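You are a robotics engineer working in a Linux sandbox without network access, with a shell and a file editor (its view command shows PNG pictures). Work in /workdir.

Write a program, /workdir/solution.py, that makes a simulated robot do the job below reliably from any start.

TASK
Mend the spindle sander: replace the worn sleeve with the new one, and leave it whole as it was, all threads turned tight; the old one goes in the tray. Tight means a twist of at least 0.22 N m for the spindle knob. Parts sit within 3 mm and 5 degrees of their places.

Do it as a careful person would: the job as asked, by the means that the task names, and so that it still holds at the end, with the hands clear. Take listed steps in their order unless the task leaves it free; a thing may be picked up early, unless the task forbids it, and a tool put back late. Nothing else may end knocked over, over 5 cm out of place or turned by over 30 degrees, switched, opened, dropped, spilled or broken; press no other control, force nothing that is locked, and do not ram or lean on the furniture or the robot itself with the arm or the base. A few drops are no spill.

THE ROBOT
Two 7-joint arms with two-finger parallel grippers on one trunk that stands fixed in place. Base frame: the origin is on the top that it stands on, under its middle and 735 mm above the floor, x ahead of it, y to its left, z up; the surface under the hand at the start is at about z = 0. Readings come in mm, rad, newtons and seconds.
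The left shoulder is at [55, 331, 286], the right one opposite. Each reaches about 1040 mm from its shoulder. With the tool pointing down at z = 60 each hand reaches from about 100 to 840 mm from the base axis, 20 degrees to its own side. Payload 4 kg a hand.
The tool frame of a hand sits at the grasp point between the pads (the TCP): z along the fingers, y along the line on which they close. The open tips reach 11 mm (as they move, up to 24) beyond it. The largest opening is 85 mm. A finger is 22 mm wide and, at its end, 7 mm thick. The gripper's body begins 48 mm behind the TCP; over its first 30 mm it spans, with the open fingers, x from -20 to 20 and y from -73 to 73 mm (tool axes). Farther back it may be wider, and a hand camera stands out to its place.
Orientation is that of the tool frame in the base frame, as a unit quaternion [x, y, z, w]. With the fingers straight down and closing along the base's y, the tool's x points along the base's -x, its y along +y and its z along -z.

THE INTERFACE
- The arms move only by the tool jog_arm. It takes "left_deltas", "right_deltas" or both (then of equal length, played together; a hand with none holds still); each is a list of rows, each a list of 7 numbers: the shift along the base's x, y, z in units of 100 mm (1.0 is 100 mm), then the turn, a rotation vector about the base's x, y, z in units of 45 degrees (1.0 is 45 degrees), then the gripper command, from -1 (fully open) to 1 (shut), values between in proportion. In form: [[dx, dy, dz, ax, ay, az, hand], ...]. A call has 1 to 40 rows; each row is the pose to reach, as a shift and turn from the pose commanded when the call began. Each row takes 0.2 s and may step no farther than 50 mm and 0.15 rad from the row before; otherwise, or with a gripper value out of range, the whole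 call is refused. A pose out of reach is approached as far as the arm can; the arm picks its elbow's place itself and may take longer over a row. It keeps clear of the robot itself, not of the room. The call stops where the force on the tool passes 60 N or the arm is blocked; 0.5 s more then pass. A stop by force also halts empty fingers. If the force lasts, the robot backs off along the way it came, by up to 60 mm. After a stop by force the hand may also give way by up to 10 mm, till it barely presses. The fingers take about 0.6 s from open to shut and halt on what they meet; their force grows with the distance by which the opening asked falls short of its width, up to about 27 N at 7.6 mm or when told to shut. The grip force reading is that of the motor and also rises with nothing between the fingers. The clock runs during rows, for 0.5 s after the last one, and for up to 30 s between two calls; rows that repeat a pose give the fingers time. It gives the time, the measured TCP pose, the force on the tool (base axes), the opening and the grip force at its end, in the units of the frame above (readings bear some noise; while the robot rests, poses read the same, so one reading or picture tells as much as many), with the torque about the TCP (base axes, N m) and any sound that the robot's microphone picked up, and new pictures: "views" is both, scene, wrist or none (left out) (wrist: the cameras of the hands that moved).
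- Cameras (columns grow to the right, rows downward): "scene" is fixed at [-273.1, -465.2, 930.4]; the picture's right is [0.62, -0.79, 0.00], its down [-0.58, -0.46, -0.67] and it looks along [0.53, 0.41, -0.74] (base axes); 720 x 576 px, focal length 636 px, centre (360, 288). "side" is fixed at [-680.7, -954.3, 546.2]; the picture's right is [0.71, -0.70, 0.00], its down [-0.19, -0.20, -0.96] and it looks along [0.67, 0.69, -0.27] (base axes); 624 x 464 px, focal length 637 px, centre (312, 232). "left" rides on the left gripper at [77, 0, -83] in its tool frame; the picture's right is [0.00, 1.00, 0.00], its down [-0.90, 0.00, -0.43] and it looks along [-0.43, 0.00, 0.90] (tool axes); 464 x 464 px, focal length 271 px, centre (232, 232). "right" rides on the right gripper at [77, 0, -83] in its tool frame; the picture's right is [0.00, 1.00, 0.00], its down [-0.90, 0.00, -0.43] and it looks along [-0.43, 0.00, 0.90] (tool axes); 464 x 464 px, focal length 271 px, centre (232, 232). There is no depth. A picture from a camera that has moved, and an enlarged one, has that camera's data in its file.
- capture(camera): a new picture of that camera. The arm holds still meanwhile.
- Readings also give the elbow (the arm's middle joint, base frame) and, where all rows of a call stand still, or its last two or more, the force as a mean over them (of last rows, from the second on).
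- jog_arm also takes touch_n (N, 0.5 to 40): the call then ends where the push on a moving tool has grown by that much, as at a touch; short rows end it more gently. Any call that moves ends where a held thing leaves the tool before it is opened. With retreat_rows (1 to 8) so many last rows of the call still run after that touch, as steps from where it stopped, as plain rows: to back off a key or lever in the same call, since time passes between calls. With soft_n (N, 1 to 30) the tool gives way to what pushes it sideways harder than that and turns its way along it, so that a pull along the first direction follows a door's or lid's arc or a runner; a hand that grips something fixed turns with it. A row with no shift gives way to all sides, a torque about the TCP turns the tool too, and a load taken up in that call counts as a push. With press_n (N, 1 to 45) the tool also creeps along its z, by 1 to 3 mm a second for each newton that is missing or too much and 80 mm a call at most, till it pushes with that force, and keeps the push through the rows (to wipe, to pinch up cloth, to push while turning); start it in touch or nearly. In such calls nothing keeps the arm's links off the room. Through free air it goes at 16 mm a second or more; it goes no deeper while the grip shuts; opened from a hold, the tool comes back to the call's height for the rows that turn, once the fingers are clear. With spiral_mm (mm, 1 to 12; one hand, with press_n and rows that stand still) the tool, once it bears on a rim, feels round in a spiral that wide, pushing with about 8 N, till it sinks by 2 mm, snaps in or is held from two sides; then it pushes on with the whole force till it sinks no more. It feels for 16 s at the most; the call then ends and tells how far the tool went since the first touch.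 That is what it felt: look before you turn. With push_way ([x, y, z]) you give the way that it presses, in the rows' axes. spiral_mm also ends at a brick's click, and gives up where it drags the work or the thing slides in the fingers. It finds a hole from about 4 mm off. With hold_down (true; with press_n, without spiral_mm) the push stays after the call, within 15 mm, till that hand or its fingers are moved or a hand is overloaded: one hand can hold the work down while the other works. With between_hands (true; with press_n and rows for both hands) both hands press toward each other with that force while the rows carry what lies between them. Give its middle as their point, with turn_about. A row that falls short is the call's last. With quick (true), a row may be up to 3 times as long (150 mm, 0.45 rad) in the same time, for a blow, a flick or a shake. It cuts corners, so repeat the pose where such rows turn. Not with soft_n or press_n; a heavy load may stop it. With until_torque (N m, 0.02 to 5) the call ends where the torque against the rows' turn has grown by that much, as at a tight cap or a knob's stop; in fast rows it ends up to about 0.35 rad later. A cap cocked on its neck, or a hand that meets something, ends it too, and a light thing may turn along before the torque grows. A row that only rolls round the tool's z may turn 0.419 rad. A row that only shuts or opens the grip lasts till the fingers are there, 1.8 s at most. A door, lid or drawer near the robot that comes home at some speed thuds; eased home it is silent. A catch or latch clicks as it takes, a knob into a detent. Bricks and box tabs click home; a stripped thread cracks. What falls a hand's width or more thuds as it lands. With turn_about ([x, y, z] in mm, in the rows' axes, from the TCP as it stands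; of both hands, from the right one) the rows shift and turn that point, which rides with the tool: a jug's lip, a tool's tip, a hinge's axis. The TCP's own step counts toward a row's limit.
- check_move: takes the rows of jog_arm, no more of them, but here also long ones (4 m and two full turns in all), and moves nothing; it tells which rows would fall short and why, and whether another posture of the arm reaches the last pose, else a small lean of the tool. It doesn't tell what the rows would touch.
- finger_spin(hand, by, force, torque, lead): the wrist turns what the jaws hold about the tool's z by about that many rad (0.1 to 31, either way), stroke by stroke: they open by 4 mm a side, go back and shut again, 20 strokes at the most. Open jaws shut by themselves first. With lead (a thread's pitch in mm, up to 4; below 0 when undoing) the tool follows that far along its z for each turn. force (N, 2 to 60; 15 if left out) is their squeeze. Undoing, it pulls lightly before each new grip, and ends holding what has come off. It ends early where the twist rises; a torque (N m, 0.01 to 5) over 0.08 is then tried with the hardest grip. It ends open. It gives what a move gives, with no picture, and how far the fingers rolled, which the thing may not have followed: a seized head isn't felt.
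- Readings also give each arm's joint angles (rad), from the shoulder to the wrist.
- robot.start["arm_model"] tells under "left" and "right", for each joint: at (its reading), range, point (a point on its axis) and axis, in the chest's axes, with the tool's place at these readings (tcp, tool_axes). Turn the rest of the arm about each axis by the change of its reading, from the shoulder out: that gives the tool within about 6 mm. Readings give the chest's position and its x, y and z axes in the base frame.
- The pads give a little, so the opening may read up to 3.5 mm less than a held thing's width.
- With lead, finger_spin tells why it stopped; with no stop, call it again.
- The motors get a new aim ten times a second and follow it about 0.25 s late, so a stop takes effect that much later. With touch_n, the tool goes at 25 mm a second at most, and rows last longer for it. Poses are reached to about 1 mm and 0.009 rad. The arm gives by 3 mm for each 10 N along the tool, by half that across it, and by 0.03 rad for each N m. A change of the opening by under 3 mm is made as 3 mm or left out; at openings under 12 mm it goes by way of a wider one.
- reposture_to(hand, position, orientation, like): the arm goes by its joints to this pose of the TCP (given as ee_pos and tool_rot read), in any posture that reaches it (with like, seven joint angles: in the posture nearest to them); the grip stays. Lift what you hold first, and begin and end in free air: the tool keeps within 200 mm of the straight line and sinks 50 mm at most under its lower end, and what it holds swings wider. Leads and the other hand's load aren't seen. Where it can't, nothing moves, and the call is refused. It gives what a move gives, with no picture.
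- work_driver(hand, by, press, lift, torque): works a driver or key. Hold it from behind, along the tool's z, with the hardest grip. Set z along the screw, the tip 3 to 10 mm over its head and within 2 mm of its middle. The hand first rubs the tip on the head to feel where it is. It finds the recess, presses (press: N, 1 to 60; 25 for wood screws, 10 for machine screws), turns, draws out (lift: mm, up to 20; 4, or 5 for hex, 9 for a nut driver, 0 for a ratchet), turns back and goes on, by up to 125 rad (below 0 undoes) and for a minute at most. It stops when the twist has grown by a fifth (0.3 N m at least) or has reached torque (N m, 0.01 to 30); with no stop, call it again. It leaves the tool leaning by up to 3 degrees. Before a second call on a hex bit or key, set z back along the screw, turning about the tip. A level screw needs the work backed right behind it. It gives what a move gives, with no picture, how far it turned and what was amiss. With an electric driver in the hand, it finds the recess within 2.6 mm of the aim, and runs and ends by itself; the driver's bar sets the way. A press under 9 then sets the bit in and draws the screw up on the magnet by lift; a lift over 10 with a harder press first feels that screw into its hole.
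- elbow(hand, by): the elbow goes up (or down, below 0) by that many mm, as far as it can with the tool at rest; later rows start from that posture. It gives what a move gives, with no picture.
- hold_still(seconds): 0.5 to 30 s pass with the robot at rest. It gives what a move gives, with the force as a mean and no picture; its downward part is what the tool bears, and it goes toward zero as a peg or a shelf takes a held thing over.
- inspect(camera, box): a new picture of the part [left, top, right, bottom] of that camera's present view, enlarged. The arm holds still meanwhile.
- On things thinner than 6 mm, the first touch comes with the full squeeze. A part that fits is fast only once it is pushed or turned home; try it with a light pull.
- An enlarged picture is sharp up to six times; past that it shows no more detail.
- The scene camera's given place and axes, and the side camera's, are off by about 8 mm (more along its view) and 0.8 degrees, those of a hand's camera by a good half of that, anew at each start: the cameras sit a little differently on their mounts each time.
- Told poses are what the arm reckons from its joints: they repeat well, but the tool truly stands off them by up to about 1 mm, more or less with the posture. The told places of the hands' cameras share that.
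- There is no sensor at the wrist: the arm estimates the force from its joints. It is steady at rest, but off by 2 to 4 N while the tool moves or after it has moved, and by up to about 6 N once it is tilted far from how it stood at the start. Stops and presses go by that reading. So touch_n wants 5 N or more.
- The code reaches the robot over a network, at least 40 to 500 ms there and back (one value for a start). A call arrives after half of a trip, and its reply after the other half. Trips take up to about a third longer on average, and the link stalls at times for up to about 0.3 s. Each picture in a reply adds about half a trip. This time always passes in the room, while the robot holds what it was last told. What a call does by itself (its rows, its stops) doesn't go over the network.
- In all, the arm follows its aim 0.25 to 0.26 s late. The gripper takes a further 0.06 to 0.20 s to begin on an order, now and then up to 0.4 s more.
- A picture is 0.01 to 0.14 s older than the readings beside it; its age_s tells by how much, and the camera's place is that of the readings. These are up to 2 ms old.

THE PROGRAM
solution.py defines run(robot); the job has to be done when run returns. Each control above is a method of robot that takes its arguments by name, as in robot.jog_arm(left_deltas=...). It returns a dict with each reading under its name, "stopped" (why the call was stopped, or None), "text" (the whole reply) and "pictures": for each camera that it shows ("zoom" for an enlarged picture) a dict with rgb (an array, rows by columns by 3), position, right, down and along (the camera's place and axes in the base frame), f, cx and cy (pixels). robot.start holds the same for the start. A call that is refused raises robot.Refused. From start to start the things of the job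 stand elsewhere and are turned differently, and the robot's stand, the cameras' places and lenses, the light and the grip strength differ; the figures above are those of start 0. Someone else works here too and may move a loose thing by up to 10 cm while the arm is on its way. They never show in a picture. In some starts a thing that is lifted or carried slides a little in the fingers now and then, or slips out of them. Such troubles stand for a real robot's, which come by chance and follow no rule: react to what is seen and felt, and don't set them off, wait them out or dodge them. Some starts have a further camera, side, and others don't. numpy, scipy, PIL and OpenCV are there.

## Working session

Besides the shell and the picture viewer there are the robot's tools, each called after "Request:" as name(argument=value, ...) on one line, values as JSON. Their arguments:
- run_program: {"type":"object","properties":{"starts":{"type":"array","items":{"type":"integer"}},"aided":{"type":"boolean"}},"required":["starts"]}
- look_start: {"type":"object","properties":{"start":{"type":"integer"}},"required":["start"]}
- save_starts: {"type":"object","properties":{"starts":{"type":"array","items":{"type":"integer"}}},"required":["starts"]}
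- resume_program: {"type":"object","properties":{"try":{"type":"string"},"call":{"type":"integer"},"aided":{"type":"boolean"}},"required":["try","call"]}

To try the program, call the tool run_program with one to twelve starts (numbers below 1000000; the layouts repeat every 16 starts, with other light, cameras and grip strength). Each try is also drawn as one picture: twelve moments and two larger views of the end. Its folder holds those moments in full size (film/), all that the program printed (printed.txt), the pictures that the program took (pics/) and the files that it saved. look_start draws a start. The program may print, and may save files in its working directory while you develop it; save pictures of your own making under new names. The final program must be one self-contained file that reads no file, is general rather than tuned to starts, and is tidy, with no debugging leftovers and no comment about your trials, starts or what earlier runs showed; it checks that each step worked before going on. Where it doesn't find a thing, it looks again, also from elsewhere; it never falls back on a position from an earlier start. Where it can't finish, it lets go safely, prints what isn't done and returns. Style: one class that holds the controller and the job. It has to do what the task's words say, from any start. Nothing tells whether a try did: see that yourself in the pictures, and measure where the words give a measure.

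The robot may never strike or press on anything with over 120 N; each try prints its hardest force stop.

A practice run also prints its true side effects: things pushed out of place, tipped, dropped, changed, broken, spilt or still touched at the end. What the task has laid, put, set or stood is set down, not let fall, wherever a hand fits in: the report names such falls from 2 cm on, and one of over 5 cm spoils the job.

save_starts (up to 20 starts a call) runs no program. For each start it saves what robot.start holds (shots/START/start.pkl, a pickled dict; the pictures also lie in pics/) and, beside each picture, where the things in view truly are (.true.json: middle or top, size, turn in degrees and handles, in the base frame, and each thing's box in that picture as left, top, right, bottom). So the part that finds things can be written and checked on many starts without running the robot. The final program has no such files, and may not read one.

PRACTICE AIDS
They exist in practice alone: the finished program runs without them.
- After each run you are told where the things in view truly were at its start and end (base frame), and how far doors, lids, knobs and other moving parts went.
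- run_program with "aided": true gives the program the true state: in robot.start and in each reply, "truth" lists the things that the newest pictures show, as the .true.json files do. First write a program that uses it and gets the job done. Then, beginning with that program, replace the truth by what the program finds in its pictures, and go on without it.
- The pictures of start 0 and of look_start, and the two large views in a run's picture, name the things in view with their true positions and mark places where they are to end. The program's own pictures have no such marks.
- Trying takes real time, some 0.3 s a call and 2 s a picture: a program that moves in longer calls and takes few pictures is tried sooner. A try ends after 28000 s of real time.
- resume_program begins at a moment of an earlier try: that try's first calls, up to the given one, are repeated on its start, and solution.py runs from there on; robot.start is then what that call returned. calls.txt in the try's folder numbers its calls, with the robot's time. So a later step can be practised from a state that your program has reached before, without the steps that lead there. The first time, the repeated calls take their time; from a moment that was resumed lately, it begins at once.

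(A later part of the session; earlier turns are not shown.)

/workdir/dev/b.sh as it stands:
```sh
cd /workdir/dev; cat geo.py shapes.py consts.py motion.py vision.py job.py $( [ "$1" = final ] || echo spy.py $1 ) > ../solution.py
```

```bash
cd /workdir; cat dev/vision.py
```

```text
    # ------------------------------------------------------------------ seeing

    def look(self):
        picture = self.robot.capture(camera="right")["pictures"]["right"]
        rgb = picture["rgb"].astype(np.float32) / 255
        red, green, blue = np.log(cv2.GaussianBlur(rgb, (0, 0), 1.0) + 0.016).transpose(2, 0, 1)
        return {"image": cv2.GaussianBlur(np.sqrt(rgb), (0, 0), 0.7), "colour": np.dstack([red - green, blue - green, green]),
                "f": picture["f"], "centre": np.array([picture["cx"], picture["cy"]]) - 0.5,
                "tool": self.tool(), "opening": self.reading["right_width"]}

    def prepared(self, name, view, skip=()):
        """The view, with how well each pixel has the thing's colour and with the solids that may hide it."""
        solids = hand_solids(view["opening"] - 1)[:7]
        if self.held not in (None, name):
            solids += placed(self.in_hand, THINGS[self.held]["solids"])
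        low, high = np.array(COLOURS[name], np.float32)
        likeness = 1 - (np.maximum(low - view["colour"], view["colour"] - high) / COLOUR_FRINGE).max(-1).clip(0, 1)
        return {**view, "likeness": likeness, "camera": view["tool"] @ self.mount,
                "screens": placed(view["tool"], solids) + self.obstacles(skip=[name, *skip])}

    @staticmethod
    def outline(thing, pose, view):
        """Those of the thing's edge samples that the view would show, and how many are turned its way."""
        rows, eye = thing["edges"], view["camera"][:3, 3]
        first, second = ((rows[:, 2:] * (local(pose, eye) - rows[:, :1])).sum(-1) > 0).T
        rows = rows[(first != second) | (first & ((rows[:, 2] * rows[:, 3]).sum(1) < 0.7))]
        rows = rows[~hidden(thing["solids"], rows[:, 0], local(pose, eye), -1.2)]
        points = mapped(pose, rows[:, 0])
        return rows[in_picture(view, project(view, view["camera"], points)) & ~hidden(view["screens"], points, eye)], len(rows)

    def slide(self, thing, pose, views, shifts, step):
        """The (score, pose) at the one of the shifts where the thing's outline lies best on edges of its colour."""
        scores, count = np.zeros(len(shifts)), 0.0
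        for view in views:
            rows, facing = self.outline(thing, pose, view)
            count += 0.75 * len(rows) + 0.25 * facing
            if len(rows):
                rows = carried(pose, rows)
                span = max(2.0, 0.7 * step * view["f"] / np.linalg.norm(pose[:3, 3] - view["camera"][:3, 3]))
                across = trace(view, view["camera"], rows)[2] * span
                pixels = project(view, view["camera"], rows[:, 0] + shifts[:, None])
                contrast = np.linalg.norm(sample(view["image"], pixels + across) - sample(view["image"], pixels - across), axis=-1)
                colour = sample(view["likeness"], pixels - 1.3 * across) - 0.5 * sample(view["likeness"], pixels + 1.3 * across)
                scores += (np.minimum(contrast / CLEAR_EDGE, 1) * (0.5 + 0.5 * colour.clip(0, 1))).sum(1)
        return scores.max() / count, shifted(pose, shifts[np.argmax(scores)])

    def align(self, thing, pose, views, spread, reaches, axes=np.eye(3)):
        """Fits the pose to the edges in the views. The spread tells how far it may be off: three shifts (mm) and
        three turns (degrees) in the given axes, and with six more the camera's mount as well.
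        Returns the pose, the mount and the share of the outline that lies on edges."""
        free, pivot = np.flatnonzero(spread), mapped(pose, thing["edges"][:, 0].mean(0))
        weight, state = 1 / np.array(spread, float)[free] ** 2, np.zeros(len(free))

        def arranged(values):
            change = np.zeros(12)
            change[free] = values
            return (shifted(turned(pose, axes @ np.radians(change[3:6]), pivot), axes @ change[:3]),
                    self.mount @ frame(change[6:9], axes=rotation(np.radians(change[9:]))))

        def misses(values):
            now, mount = arranged(values)
            return np.concatenate([((project(view, view["tool"] @ mount, mapped(now, points)) - found) * across).sum(1)
                                   for view, points, found, across in matches])

        for reach in reaches:
            (now, mount), matches, count = arranged(state), [], 0.0
            for view in views:
                view = {**view, "camera": view["tool"] @ mount}
                rows, facing = self.outline(thing, now, view)
                count += 0.85 * len(rows) + 0.15 * facing
                pixels, along, across = trace(view, view["camera"], carried(now, rows))
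                found, clear = nearest_edges(view, pixels, along, across, reach)
                matches.append((view, rows[clear, 0], found[clear], across[clear]))
            for _ in range(3):
                miss = misses(state)
                slopes = np.array([(misses(state + nudge) - miss) / 1e-3 for nudge in 1e-3 * np.eye(len(free))])
                trust = slopes / (1 + (4 * miss / reach) ** 2)
                state = state - np.linalg.solve(trust @ slopes.T + np.diag(weight), trust @ miss + weight * state)
        return (*arranged(state), np.count_nonzero(np.abs(misses(state)) < 0.9) / count)

    def best_fit(self, name, views, seeds, reach, spread, axes=np.eye(3)):
        """Slides the seed poses along the first two of the free axes and refines the best. Returns (score, pose)."""
        thing, fits, span = THINGS[name], [], np.linspace(-reach, reach, 13)
        shifts = lattice(span, span) @ axes.T[np.argsort(spread[:3])[1:]]
        tries = sorted((self.slide(thing, seed, views, shifts, reach / 6) for seed in seeds if views), key=lambda fit: -fit[0])
        solids = self.obstacles(skip=[name, *THINGS.keys() - {"leaflet", "tray"}])
        for pose in [pose for _, pose in tries[:5]] + seeds[:bool(views)]:
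            pose, _, share = self.align(thing, pose, views, spread, (3 + reach // 6, 4, 3, 2), axes)
            if gaps(mapped(pose, thing["edges"][:, 0])[None], solids)[0] > -4.5:
                fits.append((np.sqrt(share * self.slide(thing, pose, views, np.zeros((1, 3)), 0)[0]), pose))
        return max(fits, key=lambda fit: fit[0], default=(0.0, None))

    def patches(self, name, views, lift, count):
        """The points, lift over the bench, at which edges of the thing's colour crowd, the most crowded first."""
        xs, ys = np.arange(-120.0, 520, 6), np.arange(-560.0, 660, 6)
        points = lattice(xs, ys, [0])
        points[:, 2] = self.support(points) + lift
        total, seen = np.zeros(len(points)), np.zeros(len(points))
        for view in views:
            slope = sum(np.abs(cv2.Sobel(view["image"], -1, *order)).sum(-1) for order in ((1, 0), (0, 1))) / 8
            marks = cv2.GaussianBlur(view["likeness"] * np.minimum(slope / CLEAR_EDGE * 2, 1), (0, 0), 2)
            pixels = project(view, view["camera"], points)
            shown = in_picture(view, pixels)
            shown[shown] = ~hidden(view["screens"], points[shown], view["camera"][:3, 3], 2.0)
            total, seen = total + shown * sample(marks, pixels), seen + shown
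        if "sander" in self.place:
            total *= distance(block(*BENCH, -500, 500), local(self.place["sander"], points)) < 0
        size = THINGS[name]["size"] / 6
        crowd = cv2.GaussianBlur((total / (seen + 0.5)).reshape(len(xs), -1), (0, 0), size / 3)
        peaks = np.flatnonzero((crowd == cv2.dilate(crowd, np.ones((int(size / 2) | 3,) * 2))) & (crowd > 0.005))
        return points[peaks[np.argsort(-crowd.ravel()[peaks])][:count]]

    @staticmethod
    def rests(name, upright=False):
        """The ways the thing can lie with its middle over the origin, at every heading that looks different."""
        thing, poses = THINGS[name], []
        for spin, tip in RESTS.get(name, [(0, 0)])[:1 if upright else None]:
            lying = frame(axes=rotation((0, np.radians(tip), 0))) @ frame(yaw=spin)
            points = mapped(lying, thing["edges"][:, 0])
            lying = shifted(lying, -(points.min(0) + points.max(0) * (1, 1, 0)) / (2, 2, 1))
            period = thing["period"] if tip % 180 == 0 else 360 if thing["period"] else 180
            poses += [frame(yaw=yaw) @ lying for yaw in np.arange(0, period or 1, min(20, 1300 / thing["size"]))]
        return poses

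    def find(self, name, views, upright=False, guess=None):
        """Looks for the thing all over the views, on its seat, and round a guessed pose. Returns (score, pose)."""
        views, thing, rests = [self.prepared(name, view) for view in views], THINGS[name], self.rests(name, upright)
        lift = thing["height"] / 2 if upright else min(thing["height"] / 2, 30)
        spots = self.patches(name, views, lift, int(np.clip(1100 / len(rests), 4, 30 - 20 * upright)))
        seeds = [shifted(rest, spot - UP * lift) for spot in spots for rest in rests]
        if guess is not None:
            points = mapped(guess, thing["edges"][:, 0])
            seeds = [guess] + [shifted(rest, (points.min(0) + points.max(0) * (1, 1, 0)) / (2, 2, 1)) for rest in rests] + seeds
        if "seat" in thing and not upright:
            seeds += [self.seat(name) @ frame(UP * height, yaw) for height in (0, thing["entry"] - thing["seat"][2])
                      for yaw in range(0, 72 if name == "knob" else 1, 18)]
        return self.best_fit(name, views, seeds, 8 + 0.3 * thing["size"], (9, 9, 0, 0, 0, 9 * bool(thing["period"] or not upright)))

    def view_from(self, options):
        """The view from the best of the (cost, tool pose) options that can be reached, as a list of one, or of none."""
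        return [] if self.travel(options) is None else [self.look()]

    def viewpoints(self, point, clear, unlike=None):
        """The (cost, tool pose) of views of the point from more than clear over it; unlike is a pose to differ from."""
        solids, options = self.obstacles(), []
        for yaw, height, back in lattice(range(0, 360, 30), (0, 50, 110, 180), (15, 70)):
            pose = frame(point + UP * (clear + height), yaw, DOWN) @ frame((-back, 0, 0))
            if unlike is None or pose[:3, 0] @ unlike[:3, 0] < 0.55:
                screened = hidden(solids, point + np.c_[circle(15, 6), np.full(6, 8)], (pose @ self.mount)[:3, 3], 2.0).mean()
                options.append(((height + back) / 5 + 150 * screened, pose))
        return options

    def lookouts(self, ring):
        """The views from those of the lookouts round the sander that can be reached, one by one."""
        for point, yaw in ring:
            yield from self.view_from([(up, self.place["sander"] @ frame(np.add(point, UP * up), yaw, DOWN)) for up in (0, 50)])

    def survey(self):
        """Finds the sander, measures how the camera sits on the hand, and finds the things around."""
        below = block(-1000, 1000, -1000, 1000, 0, THINGS["leaflet"]["height"])
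        self.unseen = [below, block(self.tool("left")[0, 3] + 58, 1000, -1000, 1000, 0, 2000)]
        self.park_left()
        for point in FIRST_LOOKS:
            self.nudge(frame(point, 0, DOWN))
            views = [self.look()]
            score, guard = self.find("guard", views, upright=True)
            if score > SEEN:
                break
        else:
            raise RuntimeError("the sander is nowhere to be seen")
        self.place_sander(guard @ np.linalg.inv(frame(THINGS["guard"]["seat"])))
        self.find_leaflet(views)
        self.unseen = [below] + placed(self.place["sander"] @ frame((-45, 0, 0)), THINGS["sander"]["solids"][-1:])
        self.park_left()
        for view in self.lookouts(RING):
            views.append(view)
            prepared = [self.prepared("guard", view, ["sander", *self.fitted]) for view in views]
            sander, self.mount, share = self.align(WHOLE, self.place["sander"], prepared, MOUNT_SPREAD, (14, 10, 6, 3, 2))
            self.place_sander(sander)
        if len(views) < 3 or share < SEEN:
            raise RuntimeError("the sander can't be made out")
        self.find_leaflet(views)
        self.unseen = []
        for name in ("tray", "new sleeve"):
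            score, pose = self.find(name, views, upright=True)
            if score > SEEN:
                self.place[name] = pose
        for name in ("tray", "new sleeve"):
            self.locate(name)

    def place_sander(self, pose):
        self.place["sander"] = pose
        self.place.update({name: self.seat(name) for name in self.fitted})

    def find_leaflet(self, views):
        seeds = [self.place["sander"] @ frame(spot) for spot in lattice(range(-60, 200, 80), range(-480, 481, 80), [0]) if abs(spot[1]) > 200]
        score, pose = self.best_fit("leaflet", [self.prepared("leaflet", view) for view in views], seeds, 44, (9, 9, 0, 0, 0, 3))
        if score > GLIMPSED:
            self.place["leaflet"] = pose

    def locate(self, name):
        """Where the thing is; if that isn't known, it is looked for: from here, where it was last, then all round."""
        def views():
            yield self.look()
            self.withdraw(max(OVERHEAD - self.aim[2, 3], 1))
            if name in self.last_seen:
                yield from self.view_from(self.viewpoints(self.last_seen[name] * (1, 1, 0), OVERHEAD))
            yield from self.lookouts(RING + WIDE_RING + RING)

        misleading = []
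        for view in views() if name not in self.place else ():
            score, pose = self.find(name, [view], upright=name == "tray")
            if score > GLIMPSED and sum(np.linalg.norm((pose - other)[:3, 3]) < 25 for other in misleading) < 2:
                if self.examine(name, pose):
                    break
                misleading.append(pose)
        if name not in self.place:
            raise RuntimeError(f"the {name} is nowhere to be seen")
        return self.place[name]

    def examine(self, name, pose):
        """Looks closely, from two sides, at what may be the thing, and notes how it lies if it is."""
        thing, views = THINGS[name], []
        for _ in range(2):
            points = mapped(pose, thing["edges"][:, 0])
            clear = points[:, 2].max() - points[:, 2].mean() + 70 + thing["size"] / 3
            views += self.view_from(self.viewpoints(points.mean(0), clear, views[0]["tool"] if views else None))
            score, pose = self.find(name, views, name == "tray", pose)
            if score < GLIMPSED:
                return False
        if name != "tray" and len(views) == 2:
            middle = mapped(pose, thing["edges"][:, 0].mean(0))
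            seeds = [pose] + [shifted(turned(pose, (*tip, 0), middle), UP * size * thing["size"] / 2)
                              for size in (0.25, 0.5, 0.8) for tip in circle(size, 12)]
            leaning = self.best_fit(name, [self.prepared(name, view) for view in views], seeds, 15, (6, 6, 5, 9, 9, 9))
            if leaning[0] > score + 0.06:
                score, pose = leaning
        if score < SEEN:
            return False
        if thing["period"] == 0 and tilt(pose) > 90:
            pose = pose @ frame(UP * thing["height"], axes=DOWN)
        if tilt(pose) < UPRIGHT:
            pose = frame(pose[:3, 3], heading(pose))
            if "seat" in thing and np.linalg.norm((pose - self.seat(name))[:2, 3]) < 5:
                pose[:2, 3] = self.seat(name)[:2, 3]
                self.fitted.add(name)
        self.place[name] = pose
        return True

    def confirm(self, name, least=SEEN):
        """Looks whether the thing is where it is thought to be, and corrects that. Tells how far off it was (mm);
        a thing that isn't there is endlessly far off, and its place is forgotten."""
        pose = self.place[name]
        spread = (6, 6, 0, 0, 0, 9 * bool(THINGS[name]["period"] or tilt(pose) > 1))
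        seeds = [pose @ frame(yaw=yaw) for yaw in range(0, 72 if name == "knob" else 1, 18)]
        score, seen = self.best_fit(name, [self.prepared(name, self.look())], seeds, 9, spread)
        if score < least:
            self.last_seen[name] = self.place.pop(name)[:3, 3]
            self.fitted.discard(name)
            return np.inf
        off = np.linalg.norm((seen - pose)[:3, 3])
        if name not in self.fitted or off > 3:
            self.place[name] = seen
        elif name == "knob":
            self.place[name] = frame(pose[:3, 3], heading(seen))
        return off

    def gauge(self):
        """Looks whether the held thing has slid in the fingers since the last look, and notes how it sits now."""
        name, tool, first = self.held, self.tool(), self.sighted is None
        views, pose = [self.prepared(name, self.look())], tool @ (self.in_hand if first else self.sighted)
        spread = (4, 0.5, 4, 0, 4, 9 * (name == "knob"))
        kept = self.best_fit(name, views, [pose], 0, spread, tool[:3, :3])
        seeds = [turned(pose, tool[:3, 1] * np.radians(pitch), mapped(tool, 8 * UP)) for pitch in range(-24, 25, 6)]
        slid = self.best_fit(name, views, seeds, 12, spread, tool[:3, :3])
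        score, seen = slid if slid[0] > kept[0] + 0.08 else kept
        middle = UP * THINGS[name]["height"] / 2
        shift, ray = mapped(seen, middle) - mapped(pose, middle), mapped(pose, middle) - views[0]["camera"][:3, 3]
        across = np.linalg.norm(np.cross(shift, ray)) / np.linalg.norm(ray)
        pitch = np.degrees(abs(turn_between(pose, seen) @ tool[:3, 1]))
        moved = max(across, pitch * min(THINGS[name]["size"], 100) / 130) > (2.5 if first else 1.0)
        if score > SEEN - 0.05 and (moved or first):
            self.sighted = np.linalg.inv(tool) @ seen
            if moved:
                self.in_hand = self.sighted @ np.linalg.inv(pose) @ tool @ self.in_hand
```

```bash
cd /workdir; cat dev/job.py
```

```text
    # ------------------------------------------------------------------ taking

    def seat(self, name):
        return self.place["sander"] @ frame(THINGS[name]["seat"])

    def grasps(self, name, pose):
        """The (cost, tool pose) of the usual ways to take a standing thing."""
        yaws = {"guard": [0], "knob": range(0, 360, 36)}.get(name, range(0, 360, 15))
        options = [(abs(lean), pose @ frame(UP * THINGS[name]["grip"][0], yaw, DOWN @ rotation((0, np.radians(lean), 0))))
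                   for lean in ((0, 15, -15, 28, -28) if "sleeve" in name else (0,)) for yaw in yaws]
        if name != "worn sleeve":
            return options
        outward = (self.locate("tray")[:3, 3] - SHOULDER) * (1, 1, 0)
        wanted = np.clip((np.linalg.norm(outward) - 500) / 310, 0, 0.48) * outward / np.linalg.norm(outward)
        return [(200 * np.linalg.norm(tool[:2, 2] - wanted[:2]), tool) for _, tool in options]

    def holds(self, name, pose):
        """The ways to take a thing that lies or is hard to get at, as (width, [(cost, tool pose), ...]) for each
        width between the pads. The cheapest are those that let the hand stand it up with the least lean."""
        thing, body = THINGS[name], placed(pose, THINGS[name]["solids"])
        level = 90 + np.degrees(np.arctan2(pose[2, 1], pose[2, 0]))
        around = np.arange(0, 180, 15) if abs(pose[2, 2]) > 0.96 else np.array([0, 22, -22])
        for width, across, sites in SITES[name]:
            yaws = level + around if across is None else np.array([across])
            closings = [y for y in ((pose @ frame(yaw=yaw))[:3, 0] for yaw in np.r_[yaws, yaws + 180]) if abs(y[2]) < 0.5]
            shut, apart = (skin(hand_solids(opening)[:7], 6) for opening in (width, width + PLAY))
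            whole, options = self.hand_points(width), []
            for y, lean, site in itertools.product(closings, range(-54, 55, 9), mapped(pose, sites)):
                z = rotation(y * np.radians(lean)) @ (y * y[2] - UP) / np.sqrt(1 - y[2] ** 2)
                tool = frame(site, axes=np.c_[np.cross(y, z), y, z])
                depth = max((mapped(tool, shut)[:, 2].min() - self.support(site[None])[0] - 1.5) / z[2], 5)
                tool = shifted(tool, -depth * z)
                if depth < tip_reach(width) - 1 and gaps(mapped(tool, apart)[None], body)[0] > 4:
                    up = pose[:3, 2] * (1 if thing["period"] else np.copysign(1, -z @ pose[:3, 2]))
                    after = np.degrees(np.arccos(np.clip(-z @ up, -1, 1))) - ROCKS_BACK[name]
                    underfoot = (mapped(tool, whole) @ up).min() < (mapped(pose, thing["edges"][:, 0]) @ up).min()
                    cost = 0 if name == "worn sleeve" else max(abs(lean), after + 8) + 150 * (after > STEEPEST) + 60 * underfoot
                    options.append((cost + abs(lean) / 4 + 60 * abs(y[2]) + depth / 2 + (site - pose[:3, 3]) @ z / 4, tool))
            yield width, options

    def hover_over(self, name):
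        """Brings the open hand before the thing; where room is short, with the fingers less open.
        Returns the grasp, the way back from it, and whether it is the usual one."""
        thing, pose = THINGS[name], self.locate(name)
        top = max(mapped(pose, thing["edges"][:, 0])[:, 2].max(), (SPINDLE_TOP - 5) * (name in self.fitted))
        ways = [(True, thing["grip"][1], self.grasps(name, pose))] if tilt(pose) < UPRIGHT else []
        ways += [(False, *hold) for hold in self.holds(name, pose)] if name not in self.fitted else []
        for (play, least), (usual, width, options) in itertools.product(((PLAY, 2.5), (PLAY / 2, 0.5)), ways):
            def lead_in(grasp):
                return UP * (top + 50 - grasp[2, 3]) if usual else -60 * grasp[:3, 2]

            grasp = self.travel(options, width + play, lead_in, skip=[name], least=least)
            if grasp is not None:
                self.span = width
                return grasp, lead_in(grasp), usual
        raise InterruptedError(f"the hand has no way to the {name}")

    def reach_for(self, name):
        """Brings the open fingers round the thing. Tells whether that is its usual grasp."""
        for _ in range(6):
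            grasp, way, usual = self.hover_over(name)
            before = self.place[name]
            if self.confirm(name) > 8:
                continue
            turn = (heading(self.place[name] @ np.linalg.inv(before)) + 18) % 36 - 18
            grasp = shifted(turned(grasp, UP * np.radians(turn), before[:3, 3]), (self.place[name] - before)[:3, 3])
            self.nudge(shifted(grasp, way))
            if not self.sink(grasp, way=way / np.linalg.norm(way)) and self.confirm(name, GLIMPSED) < 4:
                return usual
            self.nudge(shifted(grasp, way))
        raise InterruptedError(f"the fingers didn't get round the {name}")

    def close_on(self, name):
        self.set_opening(THINGS[name].get("shut", 0), bound=True)
        if not max(self.span - 4, self.opening + 1.5) < self.reading["right_width"] < self.span + 4:
            self.set_opening(self.span + PLAY, bound=True)
            raise InterruptedError(f"the fingers didn't close on the {name}")

    def pick_up(self, name):
        """Takes the thing as it stands or lies, and lifts it clear."""
        self.usual = self.reach_for(name)
        fitted = name in self.fitted
        if fitted and name == "knob":
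            self.unscrew()
        else:
            self.close_on(name)
        pose = self.place.pop(name)
        if THINGS[name]["period"] == 0 and pose[:3, 2] @ self.aim[:3, 2] > 0:
            pose = pose @ frame(UP * THINGS[name]["height"], axes=DOWN)
        self.held, self.in_hand, self.sighted = name, np.linalg.inv(self.tool()) @ pose, None
        self.in_hand[1, 3] -= mapped(self.in_hand, UP * THINGS[name]["height"] / 2)[1]
        self.fitted.discard(name)
        self.gauge()
        self.rise((PIN_TOP if name == "guard" else SPINDLE_TOP) + 15 - pose[2, 3] if fitted else 25)

    def take(self, name):
        """Takes the thing; one that lies or is hard to get at is first stood up in the open, unless it goes to the tray."""
        for _ in range(5):
            if self.held != name:
                self.pick_up(name)
            if self.usual or name == "worn sleeve":
                return
            self.stand_up(name)
        raise RuntimeError(f"the {name} can't be stood up")

    # ------------------------------------------------------------------ putting

    def carry_over(self, options, hover):
        """Brings the held thing over the first of the (cost, pose) places that the hand can serve, and returns that."""
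        self.gauge()
        grip = np.linalg.inv(self.in_hand)
        goal = self.travel([(cost, pose @ grip) for cost, pose in options], lead_in=lambda _: UP * hover)
        if goal is None:
            raise InterruptedError(f"there is no way for the {self.held}")
        return goal @ self.in_hand

    def lower_onto(self, target, entry=None, touch=TOUCH):
        """Lowers the held thing toward the target pose until it touches. Tells how far above it that was."""
        self.gauge()
        goal = target @ np.linalg.inv(self.in_hand)
        self.nudge(shifted(goal, UP * (self.aim[2, 3] - goal[2, 3])))
        careful = [goal[2, 3]] + ([] if entry is None else [goal[2, 3] + entry - target[2, 3]])
        self.sink(shifted(goal, -8 * UP), careful, touch=touch)
        return self.tool()[2, 3] - goal[2, 3]

    def let_go(self, target):
        """Leaves the held thing at the target, and tells how far from there it is seen afterwards."""
        name, self.held = self.held, None
        self.place[name] = target
        self.set_opening(self.span + PLAY, bound=True)
        top = max(mapped(target, THINGS[name]["edges"][:, 0])[:, 2].max(), SPINDLE_TOP * (name in self.fitted))
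        self.withdraw(top + 50 - self.aim[2, 3])
        return self.confirm(name)

    def support(self, points):
        """The height of what lies under these points; till the sander is found, that of its plate."""
        if "sander" not in self.place:
            return np.full(len(points), PLATE_TOP)
        height = np.where(np.abs(local(self.place["sander"], points)[..., :2]).max(-1) < PLATE, PLATE_TOP, 0.0)
        if "tray" in self.place:
            inside = (np.abs(local(self.place["tray"], points)[..., :2]) < (69, 54)).all(-1)
            height = np.where(inside, TRAY_FLOOR, height)
        return height

    def free_spots(self, radius, on_plate=False, farthest=260):
        """The (cost, point) of the places with that much room round them; those in the open and near the spindle are cheap."""
        sander = self.place["sander"]
        grid = lattice(np.arange(-135, 200, 15), np.arange(-255, farthest, 15), [0])
        inset = PLATE - np.abs(grid[:, :2]).max(1)
        spots = mapped(sander, grid[(on_plate & (inset > radius + 12)) | (inset < -radius - 16)])
        spots[:, 2] = self.support(spots)
        solids = self.obstacles(skip=["sander"]) + placed(sander, THINGS["sander"]["solids"][2:])
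        low, high = (np.min([distance(solid, spots + height * UP) for solid in solids for height in heights], 0)
                     for heights in ((20, 70, 110), (230,)))
        costs = 0.2 * np.linalg.norm((spots - sander[:3, 3])[:, :2], axis=1) + 2 * np.maximum(45 + radius - low, 0)
        costs += 0.6 * np.maximum(140 - high, 0) + np.maximum(300 - np.linalg.norm((spots - SHOULDER)[:, :2], axis=1), 0)
        return list(zip(costs[low > radius + 12], spots[low > radius + 12]))

    def waiting_places(self, name):
        """The (cost, pose) of places where the thing can wait out of the way."""
        guard, options = name == "guard", []
        busy = [self.place[other][:3, 3] for other in ("new sleeve", "tray") if other in self.place]
        for cost, spot in self.free_spots(THINGS[name]["radius"], name in ("knob", "collar")):
            for yaw in (0, -45, -90, -135) if guard else [0]:
                pose = frame(spot, heading(self.place["sander"]) + yaw)
                ends = mapped(pose, [(0, 0, 0), (-66 * guard, 0, 0)])
                near = np.linalg.norm((ends[:, None] - [self.place["sander"][:3, 3], *busy])[..., :2], axis=-1).min(0)
                wanted = [130 * guard] + [175 if guard else 115] * len(busy)
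                options.append((cost + 0.6 * abs(yaw) + np.maximum(wanted - near, 0).sum(), pose))
        options = sorted(options, key=lambda option: option[0])
        return options[:300] if guard else self.any_way_round(options[:40], 45)

    @staticmethod
    def any_way_round(options, step):
        return [(cost, turned(pose, UP * np.radians(yaw), pose[:3, 3])) for cost, pose in options for yaw in range(0, 360, step)]

    def set_down(self, options):
        name, target = self.held, self.carry_over(options, 25)
        if abs(self.lower_onto(target)) > 5:
            raise InterruptedError(f"the {name} didn't come to rest")
        if tilt(target) < ROCKS_BACK[name] + 1:
            target = frame((*target[:2, 3], self.support(target[None, :3, 3])[0]), heading(target))
        self.let_go(target)

    def set_aside(self, name):
        self.set_down(self.waiting_places(name))

    def grounded(self, axes):
        """The pose of the held thing, so turned, with its footprint round the origin and it or the fingers just
        down; and the radius of that footprint."""
        pose = frame(axes=axes)
        points = mapped(pose, THINGS[self.held]["edges"][:, 0])
        fingers = mapped(pose @ np.linalg.inv(self.in_hand), skin(hand_solids(self.span)[:6], 16))
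        foot = points[points[:, 2] < points[:, 2].min() + PLATE_TOP]
        middle = np.r_[(foot.min(0) + foot.max(0))[:2] / 2, min(foot[:, 2].min(), fingers[:, 2].min() - 1)]
        return shifted(pose, -middle), np.hypot(*(foot - middle)[:, :2].T).max()

    def stand_up(self, name):
        """Sets the held thing down in the open: upright, or nearly so, or else so that it can be stood up next."""
        grip, lying = np.linalg.inv(self.in_hand), (self.tool() @ self.in_hand)[:3, :3]
        lean, pivot = 180 - tilt(grip), np.cross(grip[:3, 2], -UP)
        nearly = rotation(pivot / (np.linalg.norm(pivot) + 1e-9) * np.radians(min(ROCKS_BACK[name], lean)))
        halfway = [rotation(self.aim[:3, 1] * np.radians(way * (tilt(lying) - 90))) @ lying for way in (1, -1)]
        for axes in [np.eye(3), nearly] + [axes for axes in halfway if tilt(lying) > 120 > tilt(axes)] + [lying]:
            if 180 - tilt(axes @ grip[:3, :3]) < STEEPEST + 1:
                options = self.handy(name, *self.open_places(name, axes))
                if options:
                    return self.set_down(options)
        raise InterruptedError(f"there is no place to stand the {name} up")

    def open_places(self, name, axes):
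        """How the held thing rests, so turned, and the (cost, place) at which the hand can set it down so."""
        rest, radius = self.grounded(axes)
        spots = sorted(self.free_spots(min(radius, 43), name not in ("guard", "washer"), farthest=420), key=lambda spot: spot[0])
        places = self.any_way_round([(cost / 3, frame(spot)) for cost, spot in spots[::len(spots) // 60 + 1]], 30)
        poses = np.reshape([place @ rest for _, place in places], (-1, 4, 4))
        clear = gaps(mapped(poses, skin(THINGS[name]["solids"], 12)) + 12 * UP, self.obstacles()) > 9
        goals = poses[clear] @ np.linalg.inv(self.in_hand)
        way_in, way_out = self.prospects(goals, shifted(goals, 25 * UP)), self.prospects(goals, goals @ frame(-60 * UP), self.span + PLAY)
        clear[clear] = np.isfinite(way_in[0] + way_out[0])
        return rest, list(itertools.compress(places, clear))

    def handy(self, name, rest, places):
        """The (cost, pose) of the thing, resting so, at those of the (cost, place) where the hand can take it again."""
        if tilt(rest) < ROCKS_BACK[name] + 1:
            width, ways = THINGS[name]["grip"][1], self.grasps(name, frame(rest[:3, 3] * (1, 1, 0), heading(rest)))[:24:6]
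        else:
            width, ways = min(self.holds(name, rest), key=lambda hold: min((cost for cost, _ in hold[1]), default=np.inf))
            ways = sorted(ways, key=lambda way: way[0])[:8]
        costs = np.full(len(places), np.inf)
        for cost, tool in ways if places else ():
            goals = np.array([place @ tool for _, place in places])
            stops = np.array([goal @ frame(-60 * UP) for goal in goals])
            costs = np.minimum(costs, cost + self.prospects(goals, stops, width + PLAY)[0])
        return [(own + cost, place @ rest) for (own, place), cost in zip(places, costs) if cost < np.inf]

    def in_tray(self, name):
        middle = local(self.locate("tray"), mapped(self.locate(name), UP * THINGS[name]["height"] / 2))
        return bool((np.abs(middle) < (50, 36, TRAY_FLOOR + 42)).all())

    def put_in_tray(self, name):
        axes = (self.tool() @ self.in_hand)[:3, :3]
        standing = tilt(axes) < 30
        rest = frame() if standing else self.grounded(axes)[0]
        for _ in range(4):
            tray = self.locate("tray")
            spots = lattice((-34, 0, 34), (-20, 0, 20), [TRAY_FLOOR]) * (1 if standing else (0.3, 0.3, 1))
            options = [(np.linalg.norm(mapped(tray, spot) - SHOULDER) / 10 + np.hypot(*spot[:2]) / 4, tray @ frame(spot)) for spot in spots]
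            target = self.carry_over([(cost, pose @ rest) for cost, pose in self.any_way_round(options, 15)], 50)
            if self.confirm("tray") < 6:
                if abs(self.lower_onto(target, entry=35)) < 4:
                    self.let_go(target)
                    if self.in_tray(name):
                        return
                    break
                self.rise(50)
        raise InterruptedError("the worn sleeve didn't come to rest in the tray")

    def fit(self, name):
        """Puts the held thing on the spindle or, the guard, on its pins. Where it sticks, it is lifted off and tried
        a little turned, and then a little to the sides."""
        seat, entry = self.seat(name), THINGS[name]["entry"]
        options = [(0, seat)] if name == "guard" else self.any_way_round([(0, seat)], 15)
        target = self.carry_over(options, (PIN_TOP if name == "guard" else SPINDLE_TOP) + 15 - seat[2, 3])
        entered = entry - seat[2, 3] + (1.3 if "sleeve" in name else -8)
        for miss in OFFSETS:
            short = self.lower_onto(shifted(target, (*miss, 0)), entry)
            for touch in FIRM:
                if 2.5 < short < entered:
                    short = self.lower_onto(shifted(target, (*miss, 0)), touch=touch)
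            if abs(short) < 2.5:
                self.fitted.add(name)
                if self.let_go(target) < 3 or np.linalg.norm((self.locate(name) - seat)[:3, 3]) < 3:
                    return
                break
            self.rise(max(entry + 7 - seat[2, 3] - short, 7))
            if name != "guard":
                target = target @ frame(yaw=-13 * np.sign(self.reading["right_joint angles"][6]))
        raise InterruptedError(f"the {name} didn't go on")

    # ------------------------------------------------------------------ the knob

    def turn_path(self, start, degrees, rate, lead=0.0):
        """Poses that turn the tool round the spindle, rising by lead for each turn to the left."""
        upright = start[2, 2] < -0.99998
        count = int(np.radians(abs(degrees)) / (rate if upright else min(rate, ROW_TURN))) + 1
        return [shifted(turned(start, UP * np.radians(angle), self.place["sander"][:3, 3]), UP * lead * angle / 360)
                for angle in degrees * np.arange(count + 1) / count]

    def free_turn(self, way):
        """How far the wrist can roll that way from here, in whole steps of the knob's lobes."""
        solids, posture, degrees = self.obstacles(), self.angles()[None], 0
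        least = min(15, self.arm_gaps(self.kinematics(posture)[1], solids)[0] - 3)
        for pose in self.turn_path(self.aim, way * 288, np.radians(18.5))[1:]:
            posture, slack = self.solve(pose[None], posture, free=np.ones(7))
            if slack[0] < 0 or self.arm_gaps(self.kinematics(posture)[1], solids)[0] < least:
                break
            degrees = way * (heading(pose) - heading(self.aim)) % 360
        return way * 36 * int((degrees + 1) // 36)

    def feel_axis(self):
        """The gripped knob pulls the hand to the spindle along the line of the pads; that corrects the sander's place."""
        across = self.aim[:3, 1] * (1, 1, 0)
        shift = 0.4 * np.clip((self.tool() - self.aim)[:3, 3] @ across, -2, 2) * across
        for name in ("sander", *self.fitted):
            self.place[name] = shifted(self.place[name], shift)

    def regrip(self, way):
        """Opens, rolls back against the way of the work (with none, to mid range) and takes the knob anew."""
        if self.opening == 0:
            self.set_opening(self.span + PLAY, bound=True)
        knob, yaw = self.place["knob"], heading(self.aim[:3, :3] @ DOWN)
        start = frame(knob[:3, 3] + UP * THINGS["knob"]["grip"][0], yaw - (yaw - heading(knob) + 18) % 36 + 18, DOWN)
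        self.play(line(self.aim, start), bound=True)
        back = self.free_turn(-way) if way else 36 * round((self.free_turn(1) + self.free_turn(-1)) / 72)
        path = self.turn_path(start, back, ROLL_RATE)
        if self.play(path + path[-1:], bound=True):
            raise InterruptedError("the wrist was stopped")
        self.close_on("knob")
        self.feel_axis()

    def stroke(self, way, rate=ROLL_RATE, **options):
        """Turns the gripped knob as far as the wrist goes. Tells whether it was stopped."""
        start, degrees = self.aim, self.free_turn(way)
        stopped = self.play(self.turn_path(start, degrees, rate, PITCH), bound=True, **options)
        if stopped:
            degrees = way * ((way * (heading(self.tool()) - heading(start)) + 20) % 360 - 20)
        self.place["knob"] = shifted(self.place["knob"], UP * PITCH * degrees / 360) @ frame(yaw=degrees)
        return stopped

    def on_thread(self):
        """Tries the gripped knob with a light pull."""
        start, height = self.aim, self.tool()[2, 3]
        self.play([shifted(start, 5 * UP)] * 3, bound=True)
        if self.tool()[2, 3] - height > 2.8:
            self.place["knob"] = shifted(self.place["knob"], UP * (self.tool()[2, 3] - height))
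            return False
        self.play([start] * 2, bound=True)
        return True

    def unscrew(self):
        for _ in range(14):
            self.regrip(1)
            if self.stroke(1):
                raise InterruptedError("the knob was stopped")
            if not self.on_thread():
                return
            self.feel_axis()
        raise RuntimeError("the knob doesn't come off")

    def screw_on(self, name):
        top = shifted(self.seat(name), UP * (THINGS[name]["entry"] - self.seat(name)[2, 3]))
        grip = np.linalg.inv(self.in_hand)
        options = [(abs(heading((pose @ grip)[:3, :3] @ DOWN)), pose) for _, pose in self.any_way_round([(0, top)], 15)]
        for miss in OFFSETS:
            target = self.carry_over(options, 16)
            if abs(self.lower_onto(shifted(target, (*miss, 0)))) < 2.5:
                self.place[name] = target
                try:
                    self.play([shifted(self.aim, -1.5 * UP)], bound=True)
                    self.stroke(-1)
                    self.play([shifted(self.aim, 1.5 * UP)], bound=True)
                    caught = self.on_thread()
                finally:
                    pose = self.place.pop(name)
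                if caught:
                    self.held, self.place[name] = None, pose
                    self.fitted.add(name)
                    return self.run_down()
            self.rise(12)
        raise InterruptedError("the knob didn't take the thread")

    def run_down(self):
        """Turns the knob down its thread to the collar, and tight."""
        seat_height = self.seat("knob")[2, 3]
        for _ in range(16):
            left = self.place["knob"][2, 3] - seat_height
            self.regrip(-1)
            stopped = self.stroke(-1, ROLL_RATE / 2 if left < 2 else ROLL_RATE, until_torque=0.3)
            if stopped and self.place["knob"][2, 3] - seat_height < 1.2:
                break
        else:
            raise RuntimeError("the knob doesn't run down to its seat")
        self.regrip(0)
        stops = 0
        for _ in range(8):
            self.reading = self.robot.finger_spin(hand="right", by=1.2, force=20, lead=PITCH, torque=TIGHT)
            self.aim, self.opening = self.tool(), self.reading["right_width"]
            stops = stops + 1 if "torque asked" in (self.reading["stopped"] or "") else 0
            if stops == 2:
                self.place["knob"] = self.seat("knob")
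                return self.rise(45)
        raise RuntimeError("the knob doesn't come tight")

    # ------------------------------------------------------------------ the job

    def park_left(self):
        if np.abs(self.angles("left")[:6] - PARKED).max() > 0.3:
            self.swing(self.route(np.r_[PARKED, np.clip(self.angles("left")[6], -2.7, 2.7)], "left") or [], "left")

    def move(self, name, put):
        """Takes the thing and puts it somewhere, beginning anew when that goes amiss."""
        for _ in range(7):
            try:
                if name == "worn sleeve" and not self.held and self.in_tray(name):
                    return None
                self.take(name)
                return put(name)
            except (InterruptedError, self.robot.Refused) as error:
                trouble = error
            with contextlib.suppress(InterruptedError):
                self.back_off()
        raise RuntimeError(trouble)

    def back_off(self):
        if not self.held and self.span:
            self.set_opening(self.span + PLAY)
        self.withdraw(45)

    def give_up(self):
        """Sets down what the hand holds and takes the hand clear."""
        with contextlib.suppress(InterruptedError):
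            if self.held:
                self.stand_up(self.held)
        with contextlib.suppress(InterruptedError):
            if self.held:
                self.sink(shifted(self.aim, -UP * self.aim[2, 3]))
        self.held = None
        self.back_off()

    def run(self):
        steps = [(f"take the {name} off", name, self.set_aside) for name in ("guard", "knob", "collar", "washer")]
        steps += [("put the worn sleeve in the tray", "worn sleeve", self.put_in_tray)]
        steps += [(f"put the {name} on", name, self.screw_on if name == "knob" else self.fit)
                  for name in ("new sleeve", "washer", "collar", "knob", "guard")]
        try:
            self.survey()
            while steps:
                self.move(*steps[0][1:])
                steps.pop(0)
        except (RuntimeError, InterruptedError, self.robot.Refused) as error:
            print(f"Stopped, because {error}. Not done: {'; '.join(step[0] for step in steps)}.")
            self.give_up()
        self.withdraw(80)


def run(robot):
    SanderMender(robot).run()
```

```bash
cd /workdir; sh dev/b.sh final; python -c "import ast;ast.parse(open('solution.py').read())"; wc solution.py; cat dev/spy.py; cat dev/drop.py; cat dev/evd.sh dev/lg.sh dev/ev.py
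```

```text
 1281  8735 72478 solution.py


import pickle, traceback, sys, time
np.set_printoptions(precision=1, suppress=True, linewidth=200)
_log = open('log.txt', 'w')
def log(*a): print(*a, file=_log, flush=True)
NAMES = {'spindle guard': 'guard', 'spindle knob': 'knob', 'brass collar': 'collar', 'drum washer': 'washer', 'worn sleeve': 'worn sleeve',
         'new sleeve': 'new sleeve', 'tray': 'tray', 'leaflet': 'leaflet'}
class Spy:
    """Logs the robot's calls."""
    def __init__(s, robot):
        s.r = robot; s.start = robot.start; s.Refused = robot.Refused; s.truth = {}; s.n = 0; s.last = None; s.prev = s.start; s.cpu = time.process_time()
    def __getattr__(s, k):
        f = getattr(s.r, k)
        def g(**kw):
            t1 = time.process_time()
            try: r = f(**kw)
            except s.Refused as e: log('REFUSED', k, e); raise
            s.n += 1; note = ''
            if k == 'reposture_to':
                h = kw['hand']; dq = np.abs(np.subtract(r[h + '_joint angles'], s.prev[h + '_joint angles'])).max(); dt = r['time'] - s.prev['time']
                note = f"dq={dq:.2f} dt={dt:.1f} cpu={t1 - s.cpu:.1f} off={np.abs(np.subtract(r[h + '_joint angles'], kw['like'])).max():.2f}"
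            if 'right_ee_pos' in r: s.prev = r; s.cpu = time.process_time()
            if k == 'capture':
                s.truth = {NAMES[t['name']]: t for t in r.get('truth') or [] if t['name'] in NAMES}; s.last = r['pictures'].get('right')
            if 'right_ee_pos' in r:
                h = 'left' if 'left_deltas' in kw or kw.get('hand') == 'left' else 'right'
                R = Rotation.from_quat(r[h + '_tool_rot']).as_matrix()
                extra = [l.replace("the force on the tool changed by as much as was asked; the commanded pose now lies on the row's line, as far along as the tool got", "TOUCH")[:150]
                         for l in r['text'].split('\n') if not l.startswith(('left_', 'right_', 'time', 'chest', 'hardest', 'stops so', 'head pan')) and 'joints allow' not in l and k != 'elbow']
                log(f"  {s.n} {k[:3]}{len(kw.get(h+'_deltas', []))}{'L'*(h=='left')} t={r['time']:.0f} p={np.array(r[h+'_ee_pos'])} y={heading(R@DOWN):.0f} l={np.degrees(np.arccos(-R[2,2]*.9999999)):.0f} F={np.round(r[h+'_wrist_force']).astype(int)} w={r[h+'_width']} el={np.round(r[h+'_elbow']).astype(int)} q7={r[h+'_joint angles'][6]:.1f}", note, *extra)
            return r
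        return g
def middle(n, p): return mapped(p, (32 - PINS if n == 'guard' else 0, 0, THINGS[n]['height'] / 2))
class Logged(SanderMender):
    records = None
    def err(s, n, p):
        t = s.robot.truth.get(n)
        return '' if not t or p is None else f"err={middle(n, p) - t['centre']} tilt {tilt(p):.0f}/{t['tilt']}"
    def look(s):
        v = super().look(); c = s.robot.last; f = sys._getframe(1)
        s.records.append(dict(tag=f.f_code.co_name + ' ' + str(f.f_locals.get('name', '')), n=s.robot.n, tool=s.tool(), width=s.reading['right_width'], rgb=cv2.imencode('.png', c['rgb'])[1], f=c['f'], cx=c['cx'], cy=c['cy'],
                              held=s.held, in_hand=s.in_hand, span=s.span, place=dict(s.place), fitted=set(s.fitted), truth=s.robot.truth, mount=s.mount, q=s.reading['right_joint angles'],
                              left=(s.reading['left_joint angles'], s.reading['left_ee_pos'], s.reading['left_tool_rot'])))
        return v
    def best_fit(s, *a, **k):
        r = super().best_fit(*a, **k); s.score = r[0]; return r
    def find(s, name, *a, **k):
        sc, p = super().find(name, *a, **k); log(f' find {name} #{len(s.records)-1} {sc:.2f}', None if p is None else middle(name, p), None if p is None else round(tilt(p)), s.err(name, p)); return sc, p
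    def examine(s, name, p):
        r = super().examine(name, p); log(' EXAMINE', name, r, f'{s.score:.2f}', *([middle(name, s.place[name]), round(tilt(s.place[name])), name in s.fitted, s.err(name, s.place[name])] if r else [])); return r
    def confirm(s, name, *a):
        r = super().confirm(name, *a); log(f' {"confirm" if r < 4 else "MOVED"} {name} #{len(s.records)-1} {s.score:.2f} off={r:.1f}', s.err(name, s.place.get(name))); return r
    def gauge(s):
        b = s.in_hand; super().gauge(); n = s.held
        log(f' {"gauge" if b is s.in_hand else "SLID"} {n} #{len(s.records)-1} {s.score:.2f}', *([] if b is s.in_hand else [middle(n, s.in_hand) - middle(n, b), np.degrees(turn_between(b, s.in_hand))]), s.err(n, s.tool() @ s.in_hand))
    def place_sander(s, p):
        super().place_sander(p); log(' sander', p[:2, 3], f'{heading(p):.1f}', s.mount[:3, 3])
    def feel_axis(s):
        super().feel_axis(); log(' axis', s.place['sander'][:2, 3])
    def lower_onto(s, *a, **k):
        r = super().lower_onto(*a, **k); log(f' {"short" if abs(r) < 2.5 else "SHORT"} {s.held} {r:.1f}'); return r
    def travel(s, goals, *a, **k):
        r = super().travel(goals, *a, **k)
        if r is None: log(' NOGOAL of', len(goals))
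        return r
    def route(s, *a):
        t = time.process_time(); r = super().route(*a); t = time.process_time() - t
        if r is None or len(r) > 4 or t > 2: log(' ROUTE', r and len(r), f'{t:.1f}s')
        return r
def traced(name):
    f = getattr(Logged, name)
    def g(s, *a, **k):
        log(name.upper(), *[x for x in a if isinstance(x, str)])
        try: return f(s, *a, **k)
        except (InterruptedError, RuntimeError) as e: log('INTERRUPTED in', name, e); raise
    setattr(Logged, name, g)
for _n in ('take', 'set_aside', 'put_in_tray', 'fit', 'screw_on', 'unscrew', 'run_down', 'back_off', 'survey', 'stand_up', 'give_up'): traced(_n)
def run(robot):
    m = Logged(Spy(robot)); m.records = []
    try: m.run(); log('END')
    except Exception as e: log(traceback.format_exc()); log('CRASH', repr(e))
    pickle.dump(dict(records=m.records, start={k: v for k, v in robot.start.items() if k != 'truth'}), open('records.pkl', 'wb'))

# practice harness: each carry loses its load once, at a random place on the way
class Dropper(Logged):
    armed = False
    def swing(s, path, hand='right'):
        if s.armed and s.held and sys._getframe(3).f_code.co_name == 'carry_over':
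            s.armed = False; path = np.array(path); length = np.r_[0, np.cumsum(np.abs(np.diff(path, axis=0)) @ LEVERS)]
            at = lambda d: np.array([np.interp(d, length, path[:, j]) for j in range(7)])
            d = s.rng.uniform(0.1, 0.95) * length[-1]
            super().swing([p for p, l in zip(path, length) if l < d] + [at(d)])
            ahead = s.kinematics([at(d + 40)])[0][0][:3, 3] - s.kinematics([at(d)])[0][0][:3, 3]
            log(' DROP', s.held, local(s.place['sander'], (s.tool() @ s.in_hand)[:3, 3]))
            held, s.held, s.opening = s.held, None, s.span + 8
            s.play([shifted(s.aim, ahead * k / 3) for k in (1, 2, 3, 3, 3)])
            s.held = held; s.last_seen[held] = (s.tool() @ s.in_hand)[:3, 3]; s.held = None
            raise InterruptedError('dropped on purpose')
        super().swing(path, hand)
    def move(s, name, put):
        s.armed = s.rng.random() < CHANCE and not (name == 'guard' and name in s.fitted); t0 = s.reading['time']
        try: super().move(name, put); log('RESULT', name, 'ok', round(s.reading['time'] - t0))
        except RuntimeError as e:
            log('RESULT', name, 'FAILED', e)
            raise
CHANCE = 0.8
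def run(robot):
    m = Dropper(Spy(robot)); m.records = []; m.rng = np.random.default_rng(int(abs(robot.start['right_ee_pos'][0]) * 10))
    try: m.run(); log('END')
    except Exception as e: log(traceback.format_exc()); log('CRASH', repr(e))
    pickle.dump(dict(records=m.records, start={k: v for k, v in robot.start.items() if k != 'truth'}), open('records.pkl', 'wb'))
# drop-run summary: evd.sh RUN [lines]
for f in /workdir/runs/$1*/log.txt; do echo "== $(basename $(dirname $f))"; grep -E "^ ?(DROP|RESULT|EXAMINE|INTERRUPTED|STAND_UP|REFUSED|CRASH|MOVED|SHORT|SLID)" $f | grep -v "on purpose" | sed -E 's/ +/ /g; s/\[ /[/g; s/ \]/]/g; s/INTERRUPTED in [a-z_]+ /!/; s/RESULT [a-z ]+ ok/OK/; s/^ EXAMINE [a-z ]+ (True|False)/ EX \1/; s/True //; s/ False err/ e/; s/STAND_UP.*/UP/; s/(SLID|SHORT|MOVED) [a-z ]+ /\1 /; s/(SLID #[0-9]+) [0-9.]+ /\1 /; s/\.[0-9]?([] ])/\1/g' | cut -c1-70 | uniq -c | sed -E 's/^ +1 //; s/^ +//' | head -${2:-70} | tr '\n' '|'; echo; done
# lg.sh RUN PATTERN BEFORE AFTER [occurrence]
n=$(grep -n -E "$2" /workdir/runs/$1/log.txt | sed -n "${5:-1}p" | cut -d: -f1); sed -n "$((n-$3)),$((n+$4))p" /workdir/runs/$1/log.txt | sed -E 's/ el=\[[^]]*\]//; s/ +/ /g; s/\[ /[/g; s/ \]/]/g; s/stopped (in row [0-9]+ )?\(right hand\)//; s/dq=.*off=[0-9.]+//; s/; the commanded.*//; s/ t=[0-9]+//' | cut -c1-130
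"""Notable events of a run's logs."""
import sys,glob,re
for f in sorted(glob.glob(f'/workdir/runs/{sys.argv[1]}*/log.txt')):
    L=open(f).read().split('\n'); out=[]; n=''
    for l in L:
        m=re.match(r'  (\d+) ',l)
        if m:
            n=m[1]
            if 'stopped' in l and 'TOUCH' not in l and 'torque' not in l or 'out of reach' in l: out.append(f'{n}:'+l[l.index('q7')+7:][:70])
        elif re.match(r' ?(MOVED|SLID|SHORT|EXAMINE|INTERRUPTED|REFUSED|CRASH|STAND_UP|GIVE_UP|DROP|RESULT.*FAILED)',l):
            l=re.sub(r'\s+',' ',l.strip()).replace('[ ','[').replace(' ]',']').replace('INTERRUPTED in ','!')
            out.append(f'{n}:'+(l if len(sys.argv)>2 else l.split(' err=')[0]))
    print(f.split('/')[-2],'|',' | '.join(out)[:int(sys.argv[2]) if len(sys.argv)>2 else 900])
```

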